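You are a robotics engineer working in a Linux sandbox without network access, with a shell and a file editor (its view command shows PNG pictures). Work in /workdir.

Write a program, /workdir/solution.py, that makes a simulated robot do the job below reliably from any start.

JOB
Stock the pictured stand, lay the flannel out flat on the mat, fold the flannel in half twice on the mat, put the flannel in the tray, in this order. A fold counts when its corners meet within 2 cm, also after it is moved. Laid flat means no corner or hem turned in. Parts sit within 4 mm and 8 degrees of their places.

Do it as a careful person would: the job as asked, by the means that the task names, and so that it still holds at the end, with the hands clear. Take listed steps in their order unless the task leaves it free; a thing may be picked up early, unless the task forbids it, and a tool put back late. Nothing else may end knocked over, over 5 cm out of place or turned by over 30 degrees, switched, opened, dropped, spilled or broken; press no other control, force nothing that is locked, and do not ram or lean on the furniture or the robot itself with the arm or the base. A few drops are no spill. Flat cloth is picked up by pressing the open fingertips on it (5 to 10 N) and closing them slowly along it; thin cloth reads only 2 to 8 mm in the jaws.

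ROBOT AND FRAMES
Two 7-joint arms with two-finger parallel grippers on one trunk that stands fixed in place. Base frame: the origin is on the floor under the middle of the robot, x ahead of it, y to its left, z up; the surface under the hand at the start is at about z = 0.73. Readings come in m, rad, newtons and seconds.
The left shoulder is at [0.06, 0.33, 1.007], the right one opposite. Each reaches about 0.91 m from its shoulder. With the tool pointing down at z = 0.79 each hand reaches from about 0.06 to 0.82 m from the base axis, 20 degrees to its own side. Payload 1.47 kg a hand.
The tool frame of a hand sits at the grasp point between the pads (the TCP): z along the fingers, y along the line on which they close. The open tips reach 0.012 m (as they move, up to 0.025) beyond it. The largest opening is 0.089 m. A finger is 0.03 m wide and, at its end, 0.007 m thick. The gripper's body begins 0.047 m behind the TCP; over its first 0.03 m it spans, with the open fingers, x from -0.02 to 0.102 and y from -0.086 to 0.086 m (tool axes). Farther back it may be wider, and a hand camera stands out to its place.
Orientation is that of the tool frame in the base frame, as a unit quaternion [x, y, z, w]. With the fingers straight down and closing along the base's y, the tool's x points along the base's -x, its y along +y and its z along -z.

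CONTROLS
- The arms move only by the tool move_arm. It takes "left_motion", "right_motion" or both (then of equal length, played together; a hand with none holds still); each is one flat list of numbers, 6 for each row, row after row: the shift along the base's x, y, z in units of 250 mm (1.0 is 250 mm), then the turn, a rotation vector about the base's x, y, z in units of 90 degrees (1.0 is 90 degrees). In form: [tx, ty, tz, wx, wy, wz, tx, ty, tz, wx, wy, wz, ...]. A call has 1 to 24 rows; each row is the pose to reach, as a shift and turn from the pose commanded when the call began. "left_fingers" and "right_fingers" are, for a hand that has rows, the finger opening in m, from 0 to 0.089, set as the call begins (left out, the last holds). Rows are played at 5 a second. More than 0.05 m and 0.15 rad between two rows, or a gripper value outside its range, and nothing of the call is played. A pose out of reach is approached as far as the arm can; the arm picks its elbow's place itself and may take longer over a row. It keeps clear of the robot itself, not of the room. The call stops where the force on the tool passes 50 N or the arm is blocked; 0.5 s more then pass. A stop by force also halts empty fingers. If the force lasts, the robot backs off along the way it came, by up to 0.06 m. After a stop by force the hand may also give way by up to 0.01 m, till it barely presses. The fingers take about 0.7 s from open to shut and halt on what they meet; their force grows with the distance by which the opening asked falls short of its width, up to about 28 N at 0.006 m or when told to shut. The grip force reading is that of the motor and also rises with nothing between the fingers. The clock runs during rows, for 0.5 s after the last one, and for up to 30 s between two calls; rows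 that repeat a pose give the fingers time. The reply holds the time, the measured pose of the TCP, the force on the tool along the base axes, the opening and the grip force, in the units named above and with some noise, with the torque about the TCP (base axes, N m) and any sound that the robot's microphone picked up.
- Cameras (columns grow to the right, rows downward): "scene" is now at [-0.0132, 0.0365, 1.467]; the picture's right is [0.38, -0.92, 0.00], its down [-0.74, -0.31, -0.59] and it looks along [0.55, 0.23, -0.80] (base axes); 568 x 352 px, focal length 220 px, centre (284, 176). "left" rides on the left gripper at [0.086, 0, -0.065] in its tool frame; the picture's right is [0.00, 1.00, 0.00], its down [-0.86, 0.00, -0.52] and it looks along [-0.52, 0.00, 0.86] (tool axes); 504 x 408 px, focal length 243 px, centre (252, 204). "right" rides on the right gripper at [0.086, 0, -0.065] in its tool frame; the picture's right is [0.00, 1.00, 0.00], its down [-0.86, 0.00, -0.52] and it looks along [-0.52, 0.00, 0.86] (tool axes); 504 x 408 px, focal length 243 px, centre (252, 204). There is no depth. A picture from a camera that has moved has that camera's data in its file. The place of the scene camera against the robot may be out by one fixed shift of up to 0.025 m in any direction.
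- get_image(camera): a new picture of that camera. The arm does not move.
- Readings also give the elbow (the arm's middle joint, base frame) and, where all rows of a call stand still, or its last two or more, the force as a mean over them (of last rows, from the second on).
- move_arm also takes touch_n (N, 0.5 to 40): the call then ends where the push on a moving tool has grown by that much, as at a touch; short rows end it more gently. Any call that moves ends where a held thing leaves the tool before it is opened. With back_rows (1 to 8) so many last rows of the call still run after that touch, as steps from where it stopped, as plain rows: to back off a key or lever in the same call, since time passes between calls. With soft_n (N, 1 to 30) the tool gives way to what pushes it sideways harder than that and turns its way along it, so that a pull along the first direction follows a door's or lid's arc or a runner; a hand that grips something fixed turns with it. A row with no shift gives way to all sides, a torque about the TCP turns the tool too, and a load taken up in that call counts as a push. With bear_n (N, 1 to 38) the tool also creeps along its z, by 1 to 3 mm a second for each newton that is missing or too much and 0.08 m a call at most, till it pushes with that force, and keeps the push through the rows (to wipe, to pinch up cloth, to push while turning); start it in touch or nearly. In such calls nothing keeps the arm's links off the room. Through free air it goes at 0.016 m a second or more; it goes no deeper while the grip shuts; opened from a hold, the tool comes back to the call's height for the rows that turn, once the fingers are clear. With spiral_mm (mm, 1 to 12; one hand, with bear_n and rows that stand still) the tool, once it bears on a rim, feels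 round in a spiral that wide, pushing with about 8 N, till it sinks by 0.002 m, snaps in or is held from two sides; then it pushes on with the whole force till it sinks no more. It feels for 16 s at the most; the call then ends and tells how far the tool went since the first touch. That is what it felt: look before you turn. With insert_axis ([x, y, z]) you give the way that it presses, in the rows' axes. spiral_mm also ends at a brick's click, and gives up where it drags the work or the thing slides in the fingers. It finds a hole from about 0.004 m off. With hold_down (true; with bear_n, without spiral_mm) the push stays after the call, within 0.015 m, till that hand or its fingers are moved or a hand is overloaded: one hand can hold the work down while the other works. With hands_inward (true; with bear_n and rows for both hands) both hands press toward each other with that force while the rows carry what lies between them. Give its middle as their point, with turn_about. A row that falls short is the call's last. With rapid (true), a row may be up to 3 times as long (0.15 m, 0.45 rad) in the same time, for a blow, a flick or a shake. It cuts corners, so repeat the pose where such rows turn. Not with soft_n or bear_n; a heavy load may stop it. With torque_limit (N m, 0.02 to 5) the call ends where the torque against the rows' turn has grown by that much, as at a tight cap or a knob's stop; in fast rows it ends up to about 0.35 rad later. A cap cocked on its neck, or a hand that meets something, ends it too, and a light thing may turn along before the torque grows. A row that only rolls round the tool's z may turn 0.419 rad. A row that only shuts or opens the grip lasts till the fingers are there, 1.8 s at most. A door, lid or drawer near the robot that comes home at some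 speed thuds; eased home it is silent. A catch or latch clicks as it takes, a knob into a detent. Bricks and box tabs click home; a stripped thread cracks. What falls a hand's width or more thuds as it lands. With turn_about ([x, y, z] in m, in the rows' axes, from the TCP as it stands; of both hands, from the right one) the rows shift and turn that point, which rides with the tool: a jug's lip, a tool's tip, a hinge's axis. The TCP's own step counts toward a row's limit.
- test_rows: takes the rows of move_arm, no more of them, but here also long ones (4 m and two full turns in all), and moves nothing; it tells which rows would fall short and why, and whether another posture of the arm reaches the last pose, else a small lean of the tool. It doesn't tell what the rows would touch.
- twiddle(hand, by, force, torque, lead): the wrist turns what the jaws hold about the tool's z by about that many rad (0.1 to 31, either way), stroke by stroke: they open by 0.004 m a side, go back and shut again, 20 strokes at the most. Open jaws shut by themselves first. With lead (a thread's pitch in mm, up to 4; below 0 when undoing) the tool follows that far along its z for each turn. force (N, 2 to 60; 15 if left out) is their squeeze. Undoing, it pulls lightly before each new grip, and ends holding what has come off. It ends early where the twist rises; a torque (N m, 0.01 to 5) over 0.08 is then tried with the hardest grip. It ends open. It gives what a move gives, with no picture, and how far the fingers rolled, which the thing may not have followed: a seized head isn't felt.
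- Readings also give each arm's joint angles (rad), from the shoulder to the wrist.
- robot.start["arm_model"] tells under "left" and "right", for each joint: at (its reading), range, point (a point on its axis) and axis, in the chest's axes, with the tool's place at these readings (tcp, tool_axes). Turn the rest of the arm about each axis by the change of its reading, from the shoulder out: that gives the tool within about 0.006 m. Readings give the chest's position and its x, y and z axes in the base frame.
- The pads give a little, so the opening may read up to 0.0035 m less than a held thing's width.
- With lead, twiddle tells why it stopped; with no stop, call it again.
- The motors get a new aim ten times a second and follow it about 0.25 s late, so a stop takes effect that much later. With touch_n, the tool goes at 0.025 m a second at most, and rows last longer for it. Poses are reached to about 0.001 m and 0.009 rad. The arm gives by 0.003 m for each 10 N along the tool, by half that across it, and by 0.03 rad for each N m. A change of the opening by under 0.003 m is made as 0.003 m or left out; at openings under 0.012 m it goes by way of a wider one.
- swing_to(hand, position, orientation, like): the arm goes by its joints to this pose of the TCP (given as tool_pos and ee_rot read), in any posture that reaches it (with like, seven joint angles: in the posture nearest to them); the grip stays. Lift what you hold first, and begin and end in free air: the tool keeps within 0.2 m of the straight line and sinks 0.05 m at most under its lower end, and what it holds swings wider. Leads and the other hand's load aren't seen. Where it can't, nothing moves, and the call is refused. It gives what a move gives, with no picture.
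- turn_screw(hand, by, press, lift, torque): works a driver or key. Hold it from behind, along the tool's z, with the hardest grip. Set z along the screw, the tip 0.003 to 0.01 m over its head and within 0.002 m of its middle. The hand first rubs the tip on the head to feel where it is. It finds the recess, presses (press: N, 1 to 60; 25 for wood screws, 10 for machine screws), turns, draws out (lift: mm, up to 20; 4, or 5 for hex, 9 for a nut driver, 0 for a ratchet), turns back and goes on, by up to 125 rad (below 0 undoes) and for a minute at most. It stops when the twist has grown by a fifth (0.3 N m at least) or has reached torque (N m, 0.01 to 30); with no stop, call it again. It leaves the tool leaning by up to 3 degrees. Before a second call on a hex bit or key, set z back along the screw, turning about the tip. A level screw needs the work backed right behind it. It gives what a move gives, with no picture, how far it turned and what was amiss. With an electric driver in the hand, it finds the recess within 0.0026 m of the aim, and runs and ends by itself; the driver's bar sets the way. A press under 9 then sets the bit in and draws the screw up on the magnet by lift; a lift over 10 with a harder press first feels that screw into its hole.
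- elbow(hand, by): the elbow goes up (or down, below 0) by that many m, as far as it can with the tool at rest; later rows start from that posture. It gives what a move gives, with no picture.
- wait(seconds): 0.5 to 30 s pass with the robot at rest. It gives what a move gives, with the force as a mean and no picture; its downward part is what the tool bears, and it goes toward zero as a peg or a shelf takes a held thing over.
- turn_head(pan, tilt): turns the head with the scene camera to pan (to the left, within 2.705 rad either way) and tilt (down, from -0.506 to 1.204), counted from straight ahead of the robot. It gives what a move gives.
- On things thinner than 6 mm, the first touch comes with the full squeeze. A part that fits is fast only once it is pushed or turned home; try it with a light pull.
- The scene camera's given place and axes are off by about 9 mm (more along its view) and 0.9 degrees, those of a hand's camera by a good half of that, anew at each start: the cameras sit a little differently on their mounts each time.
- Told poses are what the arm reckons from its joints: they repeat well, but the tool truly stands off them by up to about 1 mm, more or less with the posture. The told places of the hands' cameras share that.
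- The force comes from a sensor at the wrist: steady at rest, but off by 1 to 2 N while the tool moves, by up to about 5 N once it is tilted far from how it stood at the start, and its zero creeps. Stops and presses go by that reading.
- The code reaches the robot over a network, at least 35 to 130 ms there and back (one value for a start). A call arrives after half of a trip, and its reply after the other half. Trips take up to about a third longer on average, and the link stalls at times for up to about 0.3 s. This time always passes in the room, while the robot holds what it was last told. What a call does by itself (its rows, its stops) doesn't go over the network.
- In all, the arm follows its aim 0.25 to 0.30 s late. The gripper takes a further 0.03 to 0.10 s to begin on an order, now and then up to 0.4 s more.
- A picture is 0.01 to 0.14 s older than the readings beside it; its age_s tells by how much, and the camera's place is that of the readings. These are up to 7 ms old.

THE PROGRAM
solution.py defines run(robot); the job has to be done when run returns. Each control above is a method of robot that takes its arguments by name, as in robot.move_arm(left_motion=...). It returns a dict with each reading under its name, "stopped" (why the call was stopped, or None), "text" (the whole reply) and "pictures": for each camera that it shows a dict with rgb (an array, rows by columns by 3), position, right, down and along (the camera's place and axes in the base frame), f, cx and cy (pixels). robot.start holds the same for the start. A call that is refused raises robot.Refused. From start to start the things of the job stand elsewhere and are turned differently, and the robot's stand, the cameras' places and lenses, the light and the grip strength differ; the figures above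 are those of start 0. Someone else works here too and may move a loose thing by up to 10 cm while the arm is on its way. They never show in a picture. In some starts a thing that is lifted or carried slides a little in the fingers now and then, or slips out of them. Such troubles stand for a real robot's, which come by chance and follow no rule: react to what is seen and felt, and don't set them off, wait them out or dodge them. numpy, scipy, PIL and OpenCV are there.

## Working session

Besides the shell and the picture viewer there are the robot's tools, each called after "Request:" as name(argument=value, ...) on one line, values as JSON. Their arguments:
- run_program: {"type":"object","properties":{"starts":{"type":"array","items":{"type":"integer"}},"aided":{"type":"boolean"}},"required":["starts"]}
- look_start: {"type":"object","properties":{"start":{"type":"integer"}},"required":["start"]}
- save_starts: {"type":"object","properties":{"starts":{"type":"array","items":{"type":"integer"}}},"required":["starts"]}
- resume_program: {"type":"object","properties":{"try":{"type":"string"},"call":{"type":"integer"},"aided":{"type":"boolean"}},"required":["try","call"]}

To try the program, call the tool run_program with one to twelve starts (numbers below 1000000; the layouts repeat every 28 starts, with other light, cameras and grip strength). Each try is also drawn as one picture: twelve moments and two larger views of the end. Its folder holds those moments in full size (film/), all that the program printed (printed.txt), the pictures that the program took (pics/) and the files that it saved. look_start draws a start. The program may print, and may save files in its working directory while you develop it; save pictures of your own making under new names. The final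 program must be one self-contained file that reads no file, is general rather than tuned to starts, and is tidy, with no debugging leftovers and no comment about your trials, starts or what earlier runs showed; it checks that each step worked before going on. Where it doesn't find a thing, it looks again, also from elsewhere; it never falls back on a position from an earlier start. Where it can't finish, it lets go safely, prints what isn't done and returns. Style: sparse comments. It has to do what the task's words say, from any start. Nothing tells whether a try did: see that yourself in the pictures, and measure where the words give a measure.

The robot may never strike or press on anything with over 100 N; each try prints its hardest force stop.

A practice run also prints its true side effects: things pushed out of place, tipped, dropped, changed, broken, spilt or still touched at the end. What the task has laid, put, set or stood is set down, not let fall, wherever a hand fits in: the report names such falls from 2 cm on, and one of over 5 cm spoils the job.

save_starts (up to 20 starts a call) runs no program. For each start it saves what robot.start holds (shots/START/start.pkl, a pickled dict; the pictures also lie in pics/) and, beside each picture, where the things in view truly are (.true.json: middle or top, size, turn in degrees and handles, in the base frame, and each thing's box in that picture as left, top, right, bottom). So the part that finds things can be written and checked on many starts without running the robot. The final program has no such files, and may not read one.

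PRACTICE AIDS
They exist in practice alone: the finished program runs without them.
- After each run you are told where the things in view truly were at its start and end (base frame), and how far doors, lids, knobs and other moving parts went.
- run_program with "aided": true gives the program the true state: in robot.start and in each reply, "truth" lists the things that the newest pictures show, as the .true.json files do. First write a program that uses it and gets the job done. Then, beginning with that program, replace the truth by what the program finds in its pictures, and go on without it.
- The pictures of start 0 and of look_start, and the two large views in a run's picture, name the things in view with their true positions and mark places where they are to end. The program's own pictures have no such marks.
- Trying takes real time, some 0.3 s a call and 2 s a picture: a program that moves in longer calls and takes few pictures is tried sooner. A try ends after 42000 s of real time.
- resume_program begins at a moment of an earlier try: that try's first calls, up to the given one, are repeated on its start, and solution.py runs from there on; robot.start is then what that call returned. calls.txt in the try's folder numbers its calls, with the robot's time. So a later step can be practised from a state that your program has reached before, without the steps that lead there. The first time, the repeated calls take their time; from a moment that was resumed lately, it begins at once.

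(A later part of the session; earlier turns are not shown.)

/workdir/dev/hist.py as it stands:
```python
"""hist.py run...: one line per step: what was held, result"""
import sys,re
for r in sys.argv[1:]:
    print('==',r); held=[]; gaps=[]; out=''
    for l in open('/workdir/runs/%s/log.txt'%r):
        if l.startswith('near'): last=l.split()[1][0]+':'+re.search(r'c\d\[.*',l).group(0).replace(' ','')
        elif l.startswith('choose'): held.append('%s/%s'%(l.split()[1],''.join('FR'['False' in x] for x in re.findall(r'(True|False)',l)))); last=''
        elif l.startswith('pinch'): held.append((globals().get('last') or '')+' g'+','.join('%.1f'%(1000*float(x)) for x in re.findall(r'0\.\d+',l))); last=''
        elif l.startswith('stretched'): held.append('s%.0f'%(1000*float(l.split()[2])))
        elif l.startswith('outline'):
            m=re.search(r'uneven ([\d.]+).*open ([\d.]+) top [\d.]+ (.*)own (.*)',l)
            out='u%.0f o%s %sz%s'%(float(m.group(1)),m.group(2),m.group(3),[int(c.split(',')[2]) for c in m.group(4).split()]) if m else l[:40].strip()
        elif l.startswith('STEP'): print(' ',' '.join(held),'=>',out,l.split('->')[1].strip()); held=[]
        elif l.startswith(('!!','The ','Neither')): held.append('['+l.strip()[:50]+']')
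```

Request:
run_program(starts=[342,351,356,362,340,346,355,339,363,350,336,343], aided=true)

```text
start 342: the program ran to its end; ended at 1201 s after 769 calls; force stops 0; side effects: cloth tray was pushed out of place; purple cloth is still touched; picture: runs/049_start342/film.png
truly, at the start (base frame, m): polishing stand middle [0.565, 0.591, 0.751], turned 142.0 degrees; wax tin middle [0.28, 0.513, 0.756], turned 150.0 degrees; buffing block middle [0.259, 0.671, 0.753], turned 108.0 degrees; rouge bar middle [0.494, 0.421, 0.757], turned 19.0 degrees; wax tin lid middle [0.391, 0.469, 0.745], turned 96.0 degrees; flannel middle [0.454, 0.212, 0.752], its own corners [[0.323, 0.209, 0.735], [0.383, 0.177, 0.731], [0.542, 0.162, 0.731], [0.477, 0.338, 0.732]], 20% lying open; mat top [0.45, 0.195, 0.73], turned -90.0 degrees; cloth tray top [0.416, -0.117, 0.734], turned -98.0 degrees; polishing board middle [0.431, 0.544, 0.735], turned -91.0 degrees; tray middle [0.416, -0.117, 0.741], turned -98.0 degrees
truly, at the end (base frame, m): polishing stand middle [0.53, 0.559, 0.751], turned 119.0 degrees; wax tin lid middle [0.558, 0.51, 0.779], turned 96.0 degrees; flannel middle [0.369, 0.199, 0.737], its own corners [[0.325, 0.185, 0.74], [0.27, 0.397, 0.745], [0.527, 0.291, 0.757], [0.417, 0.115, 0.735]], 60% lying open; mat top [0.45, 0.195, 0.73], turned -90.0 degrees; cloth tray top [0.373, -0.075, 0.734], turned -82.0 degrees; tray middle [0.373, -0.075, 0.741], turned -82.0 degrees; polishing board middle [0.431, 0.544, 0.735], turned -91.0 degrees; leaflet middle [0.812, 0.326, 0.863], turned -84.0 degrees
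end t=1201 open 0.6 top 0.768  own 325,185,10 270,397,15 527,291,27 417,115,5

start 351: the program ran to its end; ended at 821 s after 534 calls; force stops 0; side effects: none; picture: runs/049_start351/film.png
truly, at the start (base frame, m): polishing stand middle [0.6, 0.54, 0.751], turned 39.0 degrees; wax tin middle [0.442, 0.63, 0.756], turned -46.0 degrees; buffing block middle [0.332, 0.449, 0.755], turned 58.0 degrees; rouge bar middle [0.363, 0.568, 0.767], turned 170.0 degrees; wax tin lid middle [0.422, 0.529, 0.745], turned -180.0 degrees; flannel middle [0.496, 0.232, 0.753], its own corners [[0.376, 0.248, 0.744], [0.426, 0.194, 0.731], [0.583, 0.182, 0.731], [0.514, 0.351, 0.731]], 19% lying open; mat top [0.45, 0.195, 0.73], turned -90.0 degrees; cloth tray top [0.367, -0.178, 0.734], turned -97.0 degrees; polishing board middle [0.437, 0.549, 0.735], turned -105.0 degrees; tray middle [0.367, -0.178, 0.741], turned -97.0 degrees; leaflet middle [0.775, 0.095, 0.863], turned -79.0 degrees
truly, at the end (base frame, m): polishing stand middle [0.568, 0.536, 0.751], turned 62.0 degrees; buffing block middle [0.573, 0.544, 0.767], turned 62.0 degrees; rouge bar middle [0.6, 0.596, 0.775], turned 153.0 degrees; wax tin lid middle [0.542, 0.485, 0.779], turned -177.0 degrees; flannel middle [0.364, -0.178, 0.738], its own corners [[0.422, -0.267, 0.742], [0.441, -0.252, 0.747], [0.437, -0.27, 0.747], [0.437, -0.263, 0.735]], 27% lying open; mat top [0.45, 0.195, 0.73], turned -90.0 degrees; cloth tray top [0.367, -0.178, 0.734], turned -97.0 degrees; tray middle [0.367, -0.178, 0.741], turned -97.0 degrees; polishing board middle [0.437, 0.55, 0.735], turned -105.0 degrees
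end t=821 open 0.27 top 0.754 ALL 25 own 422,-267,12 441,-252,17 437,-270,17 437,-263,5

start 356: the program ran to its end; ended at 1201 s after 752 calls; force stops 0; side effects: none; picture: runs/049_start356/film.png
truly, at the start (base frame, m): polishing stand middle [0.584, 0.56, 0.751], turned -155.0 degrees; wax tin middle [0.371, 0.534, 0.756], turned -71.0 degrees; buffing block middle [0.244, 0.544, 0.755], turned -102.0 degrees; rouge bar middle [0.439, 0.495, 0.767], turned -153.0 degrees; wax tin lid middle [0.321, 0.637, 0.745], turned -55.0 degrees; flannel middle [0.498, 0.24, 0.753], its own corners [[0.38, 0.257, 0.75], [0.433, 0.208, 0.731], [0.575, 0.162, 0.731], [0.505, 0.355, 0.733]], 19% lying open; mat top [0.45, 0.195, 0.73], turned -90.0 degrees; cloth tray top [0.433, -0.137, 0.734], turned -88.0 degrees; polishing board middle [0.426, 0.554, 0.735], turned -92.0 degrees; tray middle [0.433, -0.137, 0.741], turned -88.0 degrees; leaflet middle [0.8, 0.307, 0.863], turned -90.0 degrees
truly, at the end (base frame, m): polishing stand middle [0.557, 0.561, 0.751], turned -98.0 degrees; wax tin middle [0.565, 0.617, 0.764], turned -61.0 degrees; buffing block middle [0.555, 0.552, 0.767], turned -98.0 degrees; rouge bar middle [0.547, 0.495, 0.775], turned -99.0 degrees; wax tin lid middle [0.565, 0.617, 0.779], turned -61.0 degrees; flannel middle [0.366, 0.224, 0.739], its own corners [[0.413, 0.122, 0.733], [0.475, 0.126, 0.744], [0.305, 0.38, 0.737], [0.293, 0.372, 0.739]], 38% lying open; mat top [0.45, 0.195, 0.73], turned -90.0 degrees; cloth tray top [0.433, -0.136, 0.734], turned -88.0 degrees; polishing board middle [0.426, 0.554, 0.735], turned -92.0 degrees; tray middle [0.433, -0.136, 0.741], turned -88.0 degrees
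end t=1201 open 0.38 top 0.768  own 413,122,3 475,126,14 305,380,7 293,372,9

start 362: the program ran to its end; ended at 1201 s after 810 calls; force stops 0; side effects: none; picture: runs/049_start362/film.png
truly, at the start (base frame, m): polishing stand middle [0.569, 0.454, 0.751], turned 98.0 degrees; wax tin middle [0.337, 0.587, 0.756], turned 38.0 degrees; buffing block middle [0.422, 0.663, 0.755], turned 40.0 degrees; rouge bar middle [0.271, 0.437, 0.767], turned -109.0 degrees; wax tin lid middle [0.378, 0.422, 0.742], turned -107.0 degrees; flannel middle [0.528, 0.249, 0.753], its own corners [[0.407, 0.246, 0.733], [0.461, 0.222, 0.731], [0.59, 0.184, 0.74], [0.531, 0.357, 0.751]], 18% lying open; mat top [0.45, 0.195, 0.73], turned -90.0 degrees; cloth tray top [0.403, -0.143, 0.734], turned -115.0 degrees; tray middle [0.403, -0.143, 0.741], turned -115.0 degrees; polishing board middle [0.425, 0.54, 0.735], turned -90.0 degrees
truly, at the end (base frame, m): wax tin lid middle [0.564, 0.474, 0.779], turned -116.0 degrees; flannel middle [0.379, 0.156, 0.734], its own corners [[0.457, 0.081, 0.739], [0.461, 0.079, 0.737], [0.459, 0.072, 0.735], [0.456, 0.08, 0.734]], 26% lying open; mat top [0.45, 0.195, 0.73], turned -90.0 degrees; cloth tray top [0.404, -0.184, 0.734], turned -116.0 degrees; tray middle [0.404, -0.184, 0.741], turned -116.0 degrees; polishing board middle [0.425, 0.54, 0.735], turned -90.0 degrees
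end t=1201 open 0.26 top 0.744 ALL 10 own 457,81,9 461,79,7 459,72,5 456,80,4

start 340: the program ran to its end; ended at 1201 s after 727 calls; force stops 0; side effects: purple cloth is still touched; picture: runs/049_start340/film.png
truly, at the start (base frame, m): polishing stand middle [0.652, 0.614, 0.75], turned -10.0 degrees; wax tin middle [0.503, 0.516, 0.756], turned 178.0 degrees; buffing block middle [0.394, 0.469, 0.754], turned 103.0 degrees; rouge bar middle [0.299, 0.497, 0.757], turned 88.0 degrees; wax tin lid middle [0.302, 0.628, 0.743], turned -114.0 degrees; flannel middle [0.486, 0.227, 0.749], its own corners [[0.355, 0.249, 0.731], [0.403, 0.198, 0.731], [0.561, 0.151, 0.731], [0.536, 0.344, 0.732]], 27% lying open; mat top [0.5, 0.245, 0.73], turned -90.0 degrees; cloth tray top [0.496, -0.039, 0.734], turned -96.0 degrees; tray middle [0.496, -0.039, 0.741], turned -96.0 degrees; polishing board middle [0.476, 0.595, 0.735], turned -89.0 degrees
truly, at the end (base frame, m): polishing stand middle [0.556, 0.616, 0.751], turned -9.0 degrees; buffing block middle [0.566, 0.615, 0.767], turned 171.0 degrees; rouge bar middle [0.623, 0.605, 0.775], turned 80.0 degrees; wax tin lid middle [0.5, 0.625, 0.779], turned -110.0 degrees; flannel middle [0.578, 0.276, 1.012], its own corners [[0.605, 0.284, 1.016], [0.574, 0.371, 1.072], [0.586, 0.377, 1.071], [0.595, 0.186, 0.985]], 17% lying open; mat top [0.5, 0.245, 0.73], turned -90.0 degrees; cloth tray top [0.498, -0.073, 0.734], turned -91.0 degrees; leaflet middle [0.853, 0.295, 0.863], turned -105.0 degrees; polishing board middle [0.476, 0.595, 0.735], turned -89.0 degrees
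end t=1201 open 0.17 top 1.098  own 605,284,286 574,371,342 586,377,341 593,186,255

start 346: the program ran to its end; ended at 1201 s after 750 calls; force stops 0; side effects: none; picture: runs/049_start346/film.png
truly, at the start (base frame, m): polishing stand middle [0.65, 0.664, 0.751], turned -51.0 degrees; wax tin middle [0.44, 0.584, 0.756], turned 99.0 degrees; buffing block middle [0.335, 0.614, 0.759], turned 164.0 degrees; rouge bar middle [0.5, 0.61, 0.767], turned 114.0 degrees; wax tin lid middle [0.339, 0.526, 0.741], turned 52.0 degrees; flannel middle [0.563, 0.304, 0.749], its own corners [[0.439, 0.368, 0.746], [0.483, 0.309, 0.731], [0.604, 0.194, 0.731], [0.647, 0.417, 0.731]], 30% lying open; mat top [0.5, 0.295, 0.73], turned -90.0 degrees; cloth tray top [0.469, -0.051, 0.734], turned -75.0 degrees; tray middle [0.469, -0.051, 0.741], turned -75.0 degrees; polishing board middle [0.487, 0.654, 0.735], turned -85.0 degrees; leaflet middle [0.801, 0.176, 0.863], turned -103.0 degrees
truly, at the end (base frame, m): polishing stand middle [0.608, 0.655, 0.751], turned -62.0 degrees; buffing block middle [0.613, 0.646, 0.767], turned 118.0 degrees; rouge bar middle [0.64, 0.595, 0.775], turned 117.0 degrees; wax tin lid middle [0.582, 0.704, 0.779], turned 44.0 degrees; flannel middle [0.419, 0.29, 0.732], its own corners [[0.313, 0.467, 0.735], [0.586, 0.444, 0.731], [0.572, 0.114, 0.731], [0.303, 0.131, 0.746]], 90% lying open; mat top [0.5, 0.295, 0.73], turned -90.0 degrees; cloth tray top [0.471, -0.046, 0.734], turned -87.0 degrees; tray middle [0.471, -0.046, 0.741], turned -87.0 degrees; polishing board middle [0.487, 0.654, 0.735], turned -85.0 degrees
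end t=1201 open 0.9 top 0.747  own 313,467,5 586,444,1 572,114,1 303,131,16

start 355: the program ran to its end; ended at 1203 s after 805 calls; force stops 0; side effects: purple cloth is still touched; picture: runs/049_start355/film.png
truly, at the start (base frame, m): polishing stand middle [0.572, 0.571, 0.751], turned 75.0 degrees; wax tin middle [0.44, 0.71, 0.756], turned 8.0 degrees; buffing block middle [0.39, 0.601, 0.759], turned -10.0 degrees; rouge bar middle [0.289, 0.55, 0.767], turned 152.0 degrees; wax tin lid middle [0.276, 0.694, 0.745], turned 57.0 degrees; flannel middle [0.528, 0.27, 0.754], its own corners [[0.41, 0.323, 0.735], [0.451, 0.265, 0.731], [0.589, 0.185, 0.731], [0.602, 0.365, 0.731]], 20% lying open; mat top [0.45, 0.295, 0.73], turned -90.0 degrees; cloth tray top [0.406, 0.062, 0.734], turned -92.0 degrees; tray middle [0.406, 0.062, 0.741], turned -92.0 degrees; polishing board middle [0.432, 0.623, 0.735], turned -87.0 degrees; leaflet middle [0.781, 0.188, 0.863], turned -101.0 degrees
truly, at the end (base frame, m): polishing stand middle [0.554, 0.607, 0.751], turned 76.0 degrees; buffing block middle [0.556, 0.616, 0.767], turned 76.0 degrees; rouge bar middle [0.57, 0.673, 0.775], turned 166.0 degrees; wax tin lid middle [0.541, 0.553, 0.779], turned 59.0 degrees; flannel middle [0.413, 0.285, 0.735], its own corners [[0.259, 0.433, 0.741], [0.584, 0.389, 0.731], [0.581, 0.249, 0.731], [0.332, 0.189, 0.731]], 65% lying open; mat top [0.45, 0.295, 0.73], turned -90.0 degrees; cloth tray top [0.405, 0.023, 0.734], turned -89.0 degrees; tray middle [0.405, 0.023, 0.741], turned -89.0 degrees; leaflet middle [0.781, 0.188, 0.863], turned -101.0 degrees; polishing board middle [0.432, 0.623, 0.735], turned -87.0 degrees
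end t=1203 open 0.65 top 0.764  own 259,433,11 584,389,1 581,249,1 332,189,1

start 339: the program ran to its end; ended at 1201 s after 799 calls; force stops 0; side effects: purple cloth is still touched; picture: runs/049_start339/film.png
truly, at the start (base frame, m): polishing stand middle [0.585, 0.549, 0.751], turned 44.0 degrees; wax tin middle [0.429, 0.473, 0.756], turned -113.0 degrees; buffing block middle [0.282, 0.49, 0.759], turned 106.0 degrees; rouge bar middle [0.247, 0.432, 0.757], turned 57.0 degrees; wax tin lid middle [0.31, 0.637, 0.745], turned 153.0 degrees; flannel middle [0.464, 0.219, 0.754], its own corners [[0.339, 0.212, 0.735], [0.4, 0.179, 0.731], [0.556, 0.175, 0.731], [0.456, 0.347, 0.731]], 21% lying open; mat top [0.45, 0.195, 0.73], turned -90.0 degrees; cloth tray top [0.372, -0.139, 0.734], turned -96.0 degrees; leaflet middle [0.692, 0.118, 0.863], turned -96.0 degrees; tray middle [0.372, -0.139, 0.741], turned -96.0 degrees; polishing board middle [0.441, 0.546, 0.735], turned -87.0 degrees
truly, at the end (base frame, m): flannel middle [0.415, 0.216, 0.733], its own corners [[0.244, 0.081, 0.748], [0.253, 0.371, 0.731], [0.583, 0.377, 0.731], [0.566, 0.089, 0.75]], 94% lying open; mat top [0.45, 0.195, 0.73], turned -90.0 degrees; cloth tray top [0.373, -0.147, 0.734], turned -92.0 degrees; leaflet middle [0.724, 0.116, 0.863], turned -92.0 degrees; tray middle [0.373, -0.147, 0.741], turned -92.0 degrees
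end t=1201 open 0.94 top 0.763  own 244,81,18 253,371,1 583,377,1 566,89,20

start 363: the program ran to its end; ended at 1201 s after 797 calls; force stops 0; side effects: purple cloth is still touched; picture: runs/049_start363/film.png
truly, at the start (base frame, m): polishing stand middle [0.437, 0.444, 0.751], turned -91.0 degrees; wax tin middle [0.244, 0.567, 0.752], turned 116.0 degrees; buffing block middle [0.259, 0.472, 0.759], turned 176.0 degrees; rouge bar middle [0.315, 0.452, 0.767], turned 91.0 degrees; wax tin lid middle [0.59, 0.551, 0.745], turned 24.0 degrees; flannel middle [0.46, 0.222, 0.75], its own corners [[0.332, 0.216, 0.731], [0.394, 0.187, 0.731], [0.548, 0.163, 0.731], [0.477, 0.353, 0.731]], 24% lying open; mat top [0.45, 0.195, 0.73], turned -90.0 degrees; cloth tray top [0.38, -0.036, 0.734], turned -88.0 degrees; tray middle [0.38, -0.036, 0.741], turned -88.0 degrees; leaflet middle [0.706, 0.125, 0.863], turned -75.0 degrees; polishing board middle [0.42, 0.523, 0.735], turned -99.0 degrees
truly, at the end (base frame, m): polishing stand middle [0.434, 0.501, 0.751], turned -91.0 degrees; buffing block middle [0.434, 0.492, 0.767], turned 89.0 degrees; rouge bar middle [0.434, 0.433, 0.775], turned 89.0 degrees; wax tin lid middle [0.436, 0.557, 0.779], turned 23.0 degrees; flannel middle [0.267, 0.205, 0.74], its own corners [[0.196, 0.271, 0.724], [0.369, 0.107, 0.743], [0.252, 0.029, 0.739], [0.181, 0.224, 0.695]], 39% lying open; mat top [0.45, 0.195, 0.73], turned -90.0 degrees; cloth tray top [0.379, -0.074, 0.734], turned -90.0 degrees; polishing board middle [0.42, 0.523, 0.735], turned -99.0 degrees; tray middle [0.379, -0.074, 0.741], turned -90.0 degrees
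end t=1201 open 0.39 top 0.782  own 196,271,-6 369,107,13 252,29,9 181,224,-35

start 350: the program ran to its end; ended at 653 s after 445 calls; force stops 0; side effects: none; picture: runs/049_start350/film.png
truly, at the start (base frame, m): polishing stand middle [0.581, 0.645, 0.75], turned 93.0 degrees; wax tin middle [0.422, 0.709, 0.753], turned 68.0 degrees; buffing block middle [0.413, 0.578, 0.759], turned 36.0 degrees; rouge bar middle [0.373, 0.502, 0.767], turned -65.0 degrees; wax tin lid middle [0.326, 0.588, 0.745], turned -116.0 degrees; flannel middle [0.475, 0.293, 0.751], its own corners [[0.346, 0.301, 0.735], [0.396, 0.266, 0.731], [0.542, 0.213, 0.731], [0.522, 0.406, 0.732]], 25% lying open; mat top [0.45, 0.245, 0.73], turned -90.0 degrees; cloth tray top [0.383, 0.001, 0.734], turned -97.0 degrees; tray middle [0.383, 0.001, 0.741], turned -97.0 degrees; polishing board middle [0.406, 0.593, 0.735], turned -93.0 degrees
truly, at the end (base frame, m): polishing stand middle [0.542, 0.605, 0.751], turned 89.0 degrees; wax tin middle [0.54, 0.549, 0.764], turned 74.0 degrees; buffing block middle [0.542, 0.615, 0.767], turned 89.0 degrees; rouge bar middle [0.542, 0.673, 0.775], turned -91.0 degrees; wax tin lid middle [0.54, 0.549, 0.779], turned -118.0 degrees; flannel middle [0.376, -0.037, 0.738], its own corners [[0.46, -0.118, 0.737], [0.461, -0.114, 0.738], [0.465, -0.108, 0.739], [0.445, -0.109, 0.741]], 26% lying open; mat top [0.45, 0.245, 0.73], turned -90.0 degrees; cloth tray top [0.383, -0.04, 0.734], turned -92.0 degrees; polishing board middle [0.406, 0.593, 0.735], turned -93.0 degrees; tray middle [0.383, -0.04, 0.741], turned -92.0 degrees
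end t=653 open 0.26 top 0.754 ALL 20 own 460,-118,7 461,-114,8 465,-108,9 445,-109,11

start 336: the program ran to its end; ended at 1202 s after 748 calls; force stops 0; side effects: none; picture: runs/049_start336/film.png
truly, at the start (base frame, m): polishing stand middle [0.632, 0.645, 0.751], turned -30.0 degrees; wax tin middle [0.445, 0.584, 0.756], turned -62.0 degrees; buffing block middle [0.362, 0.487, 0.756], turned -48.0 degrees; rouge bar middle [0.512, 0.53, 0.767], turned 122.0 degrees; wax tin lid middle [0.322, 0.665, 0.745], turned 9.0 degrees; flannel middle [0.484, 0.218, 0.748], its own corners [[0.351, 0.205, 0.731], [0.416, 0.176, 0.731], [0.568, 0.163, 0.731], [0.491, 0.354, 0.731]], 30% lying open; mat top [0.5, 0.245, 0.73], turned -90.0 degrees; cloth tray top [0.451, -0.131, 0.734], turned -93.0 degrees; polishing board middle [0.478, 0.598, 0.735], turned -92.0 degrees; tray middle [0.451, -0.131, 0.741], turned -93.0 degrees
truly, at the end (base frame, m): polishing stand middle [0.556, 0.645, 0.751], turned -30.0 degrees; buffing block middle [0.565, 0.64, 0.767], turned -30.0 degrees; rouge bar middle [0.616, 0.612, 0.775], turned 150.0 degrees; wax tin lid middle [0.507, 0.673, 0.779], turned 0.0 degrees; flannel middle [0.5, 0.19, 0.732], its own corners [[0.67, 0.115, 0.731], [0.331, 0.114, 0.731], [0.331, 0.111, 0.743], [0.667, 0.111, 0.731]], 52% lying open; mat top [0.5, 0.245, 0.73], turned -90.0 degrees; cloth tray top [0.451, -0.131, 0.734], turned -93.0 degrees; tray middle [0.451, -0.131, 0.741], turned -93.0 degrees; polishing board middle [0.478, 0.599, 0.735], turned -93.0 degrees; leaflet middle [0.873, 0.256, 0.863], turned -72.0 degrees
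end t=1202 open 0.52 top 0.746 PAIRS 5 12 own 670,115,1 331,114,1 331,111,13 667,111,1

start 343: the program ran to its end; ended at 1202 s after 790 calls; force stops 0; side effects: none; picture: runs/049_start343/film.png
truly, at the start (base frame, m): polishing stand middle [0.51, 0.739, 0.751], turned 68.0 degrees; wax tin middle [0.3, 0.522, 0.753], turned -128.0 degrees; buffing block middle [0.368, 0.649, 0.759], turned 68.0 degrees; rouge bar middle [0.317, 0.787, 0.741], turned -180.0 degrees; wax tin lid middle [0.258, 0.658, 0.745], turned -88.0 degrees; flannel middle [0.499, 0.251, 0.748], its own corners [[0.364, 0.293, 0.731], [0.414, 0.239, 0.731], [0.568, 0.157, 0.731], [0.56, 0.377, 0.731]], 32% lying open; mat top [0.45, 0.295, 0.73], turned -90.0 degrees; cloth tray top [0.398, -0.06, 0.734], turned -72.0 degrees; tray middle [0.398, -0.06, 0.741], turned -72.0 degrees; polishing board middle [0.425, 0.64, 0.735], turned -90.0 degrees
truly, at the end (base frame, m): polishing stand middle [0.515, 0.661, 0.751], turned 68.0 degrees; buffing block middle [0.519, 0.669, 0.767], turned 67.0 degrees; rouge bar middle [0.541, 0.725, 0.775], turned -112.0 degrees; wax tin lid middle [0.494, 0.608, 0.779], turned -91.0 degrees; flannel middle [0.413, 0.28, 0.732], its own corners [[0.571, 0.102, 0.736], [0.566, 0.421, 0.731], [0.255, 0.452, 0.731], [0.245, 0.161, 0.731]], 96% lying open; mat top [0.45, 0.295, 0.73], turned -90.0 degrees; cloth tray top [0.397, -0.055, 0.734], turned -83.0 degrees; tray middle [0.397, -0.055, 0.741], turned -83.0 degrees; polishing board middle [0.425, 0.64, 0.735], turned -90.0 degrees
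end t=1202 open 0.96 top 0.746  own 571,102,6 566,421,1 255,452,1 245,161,1
```

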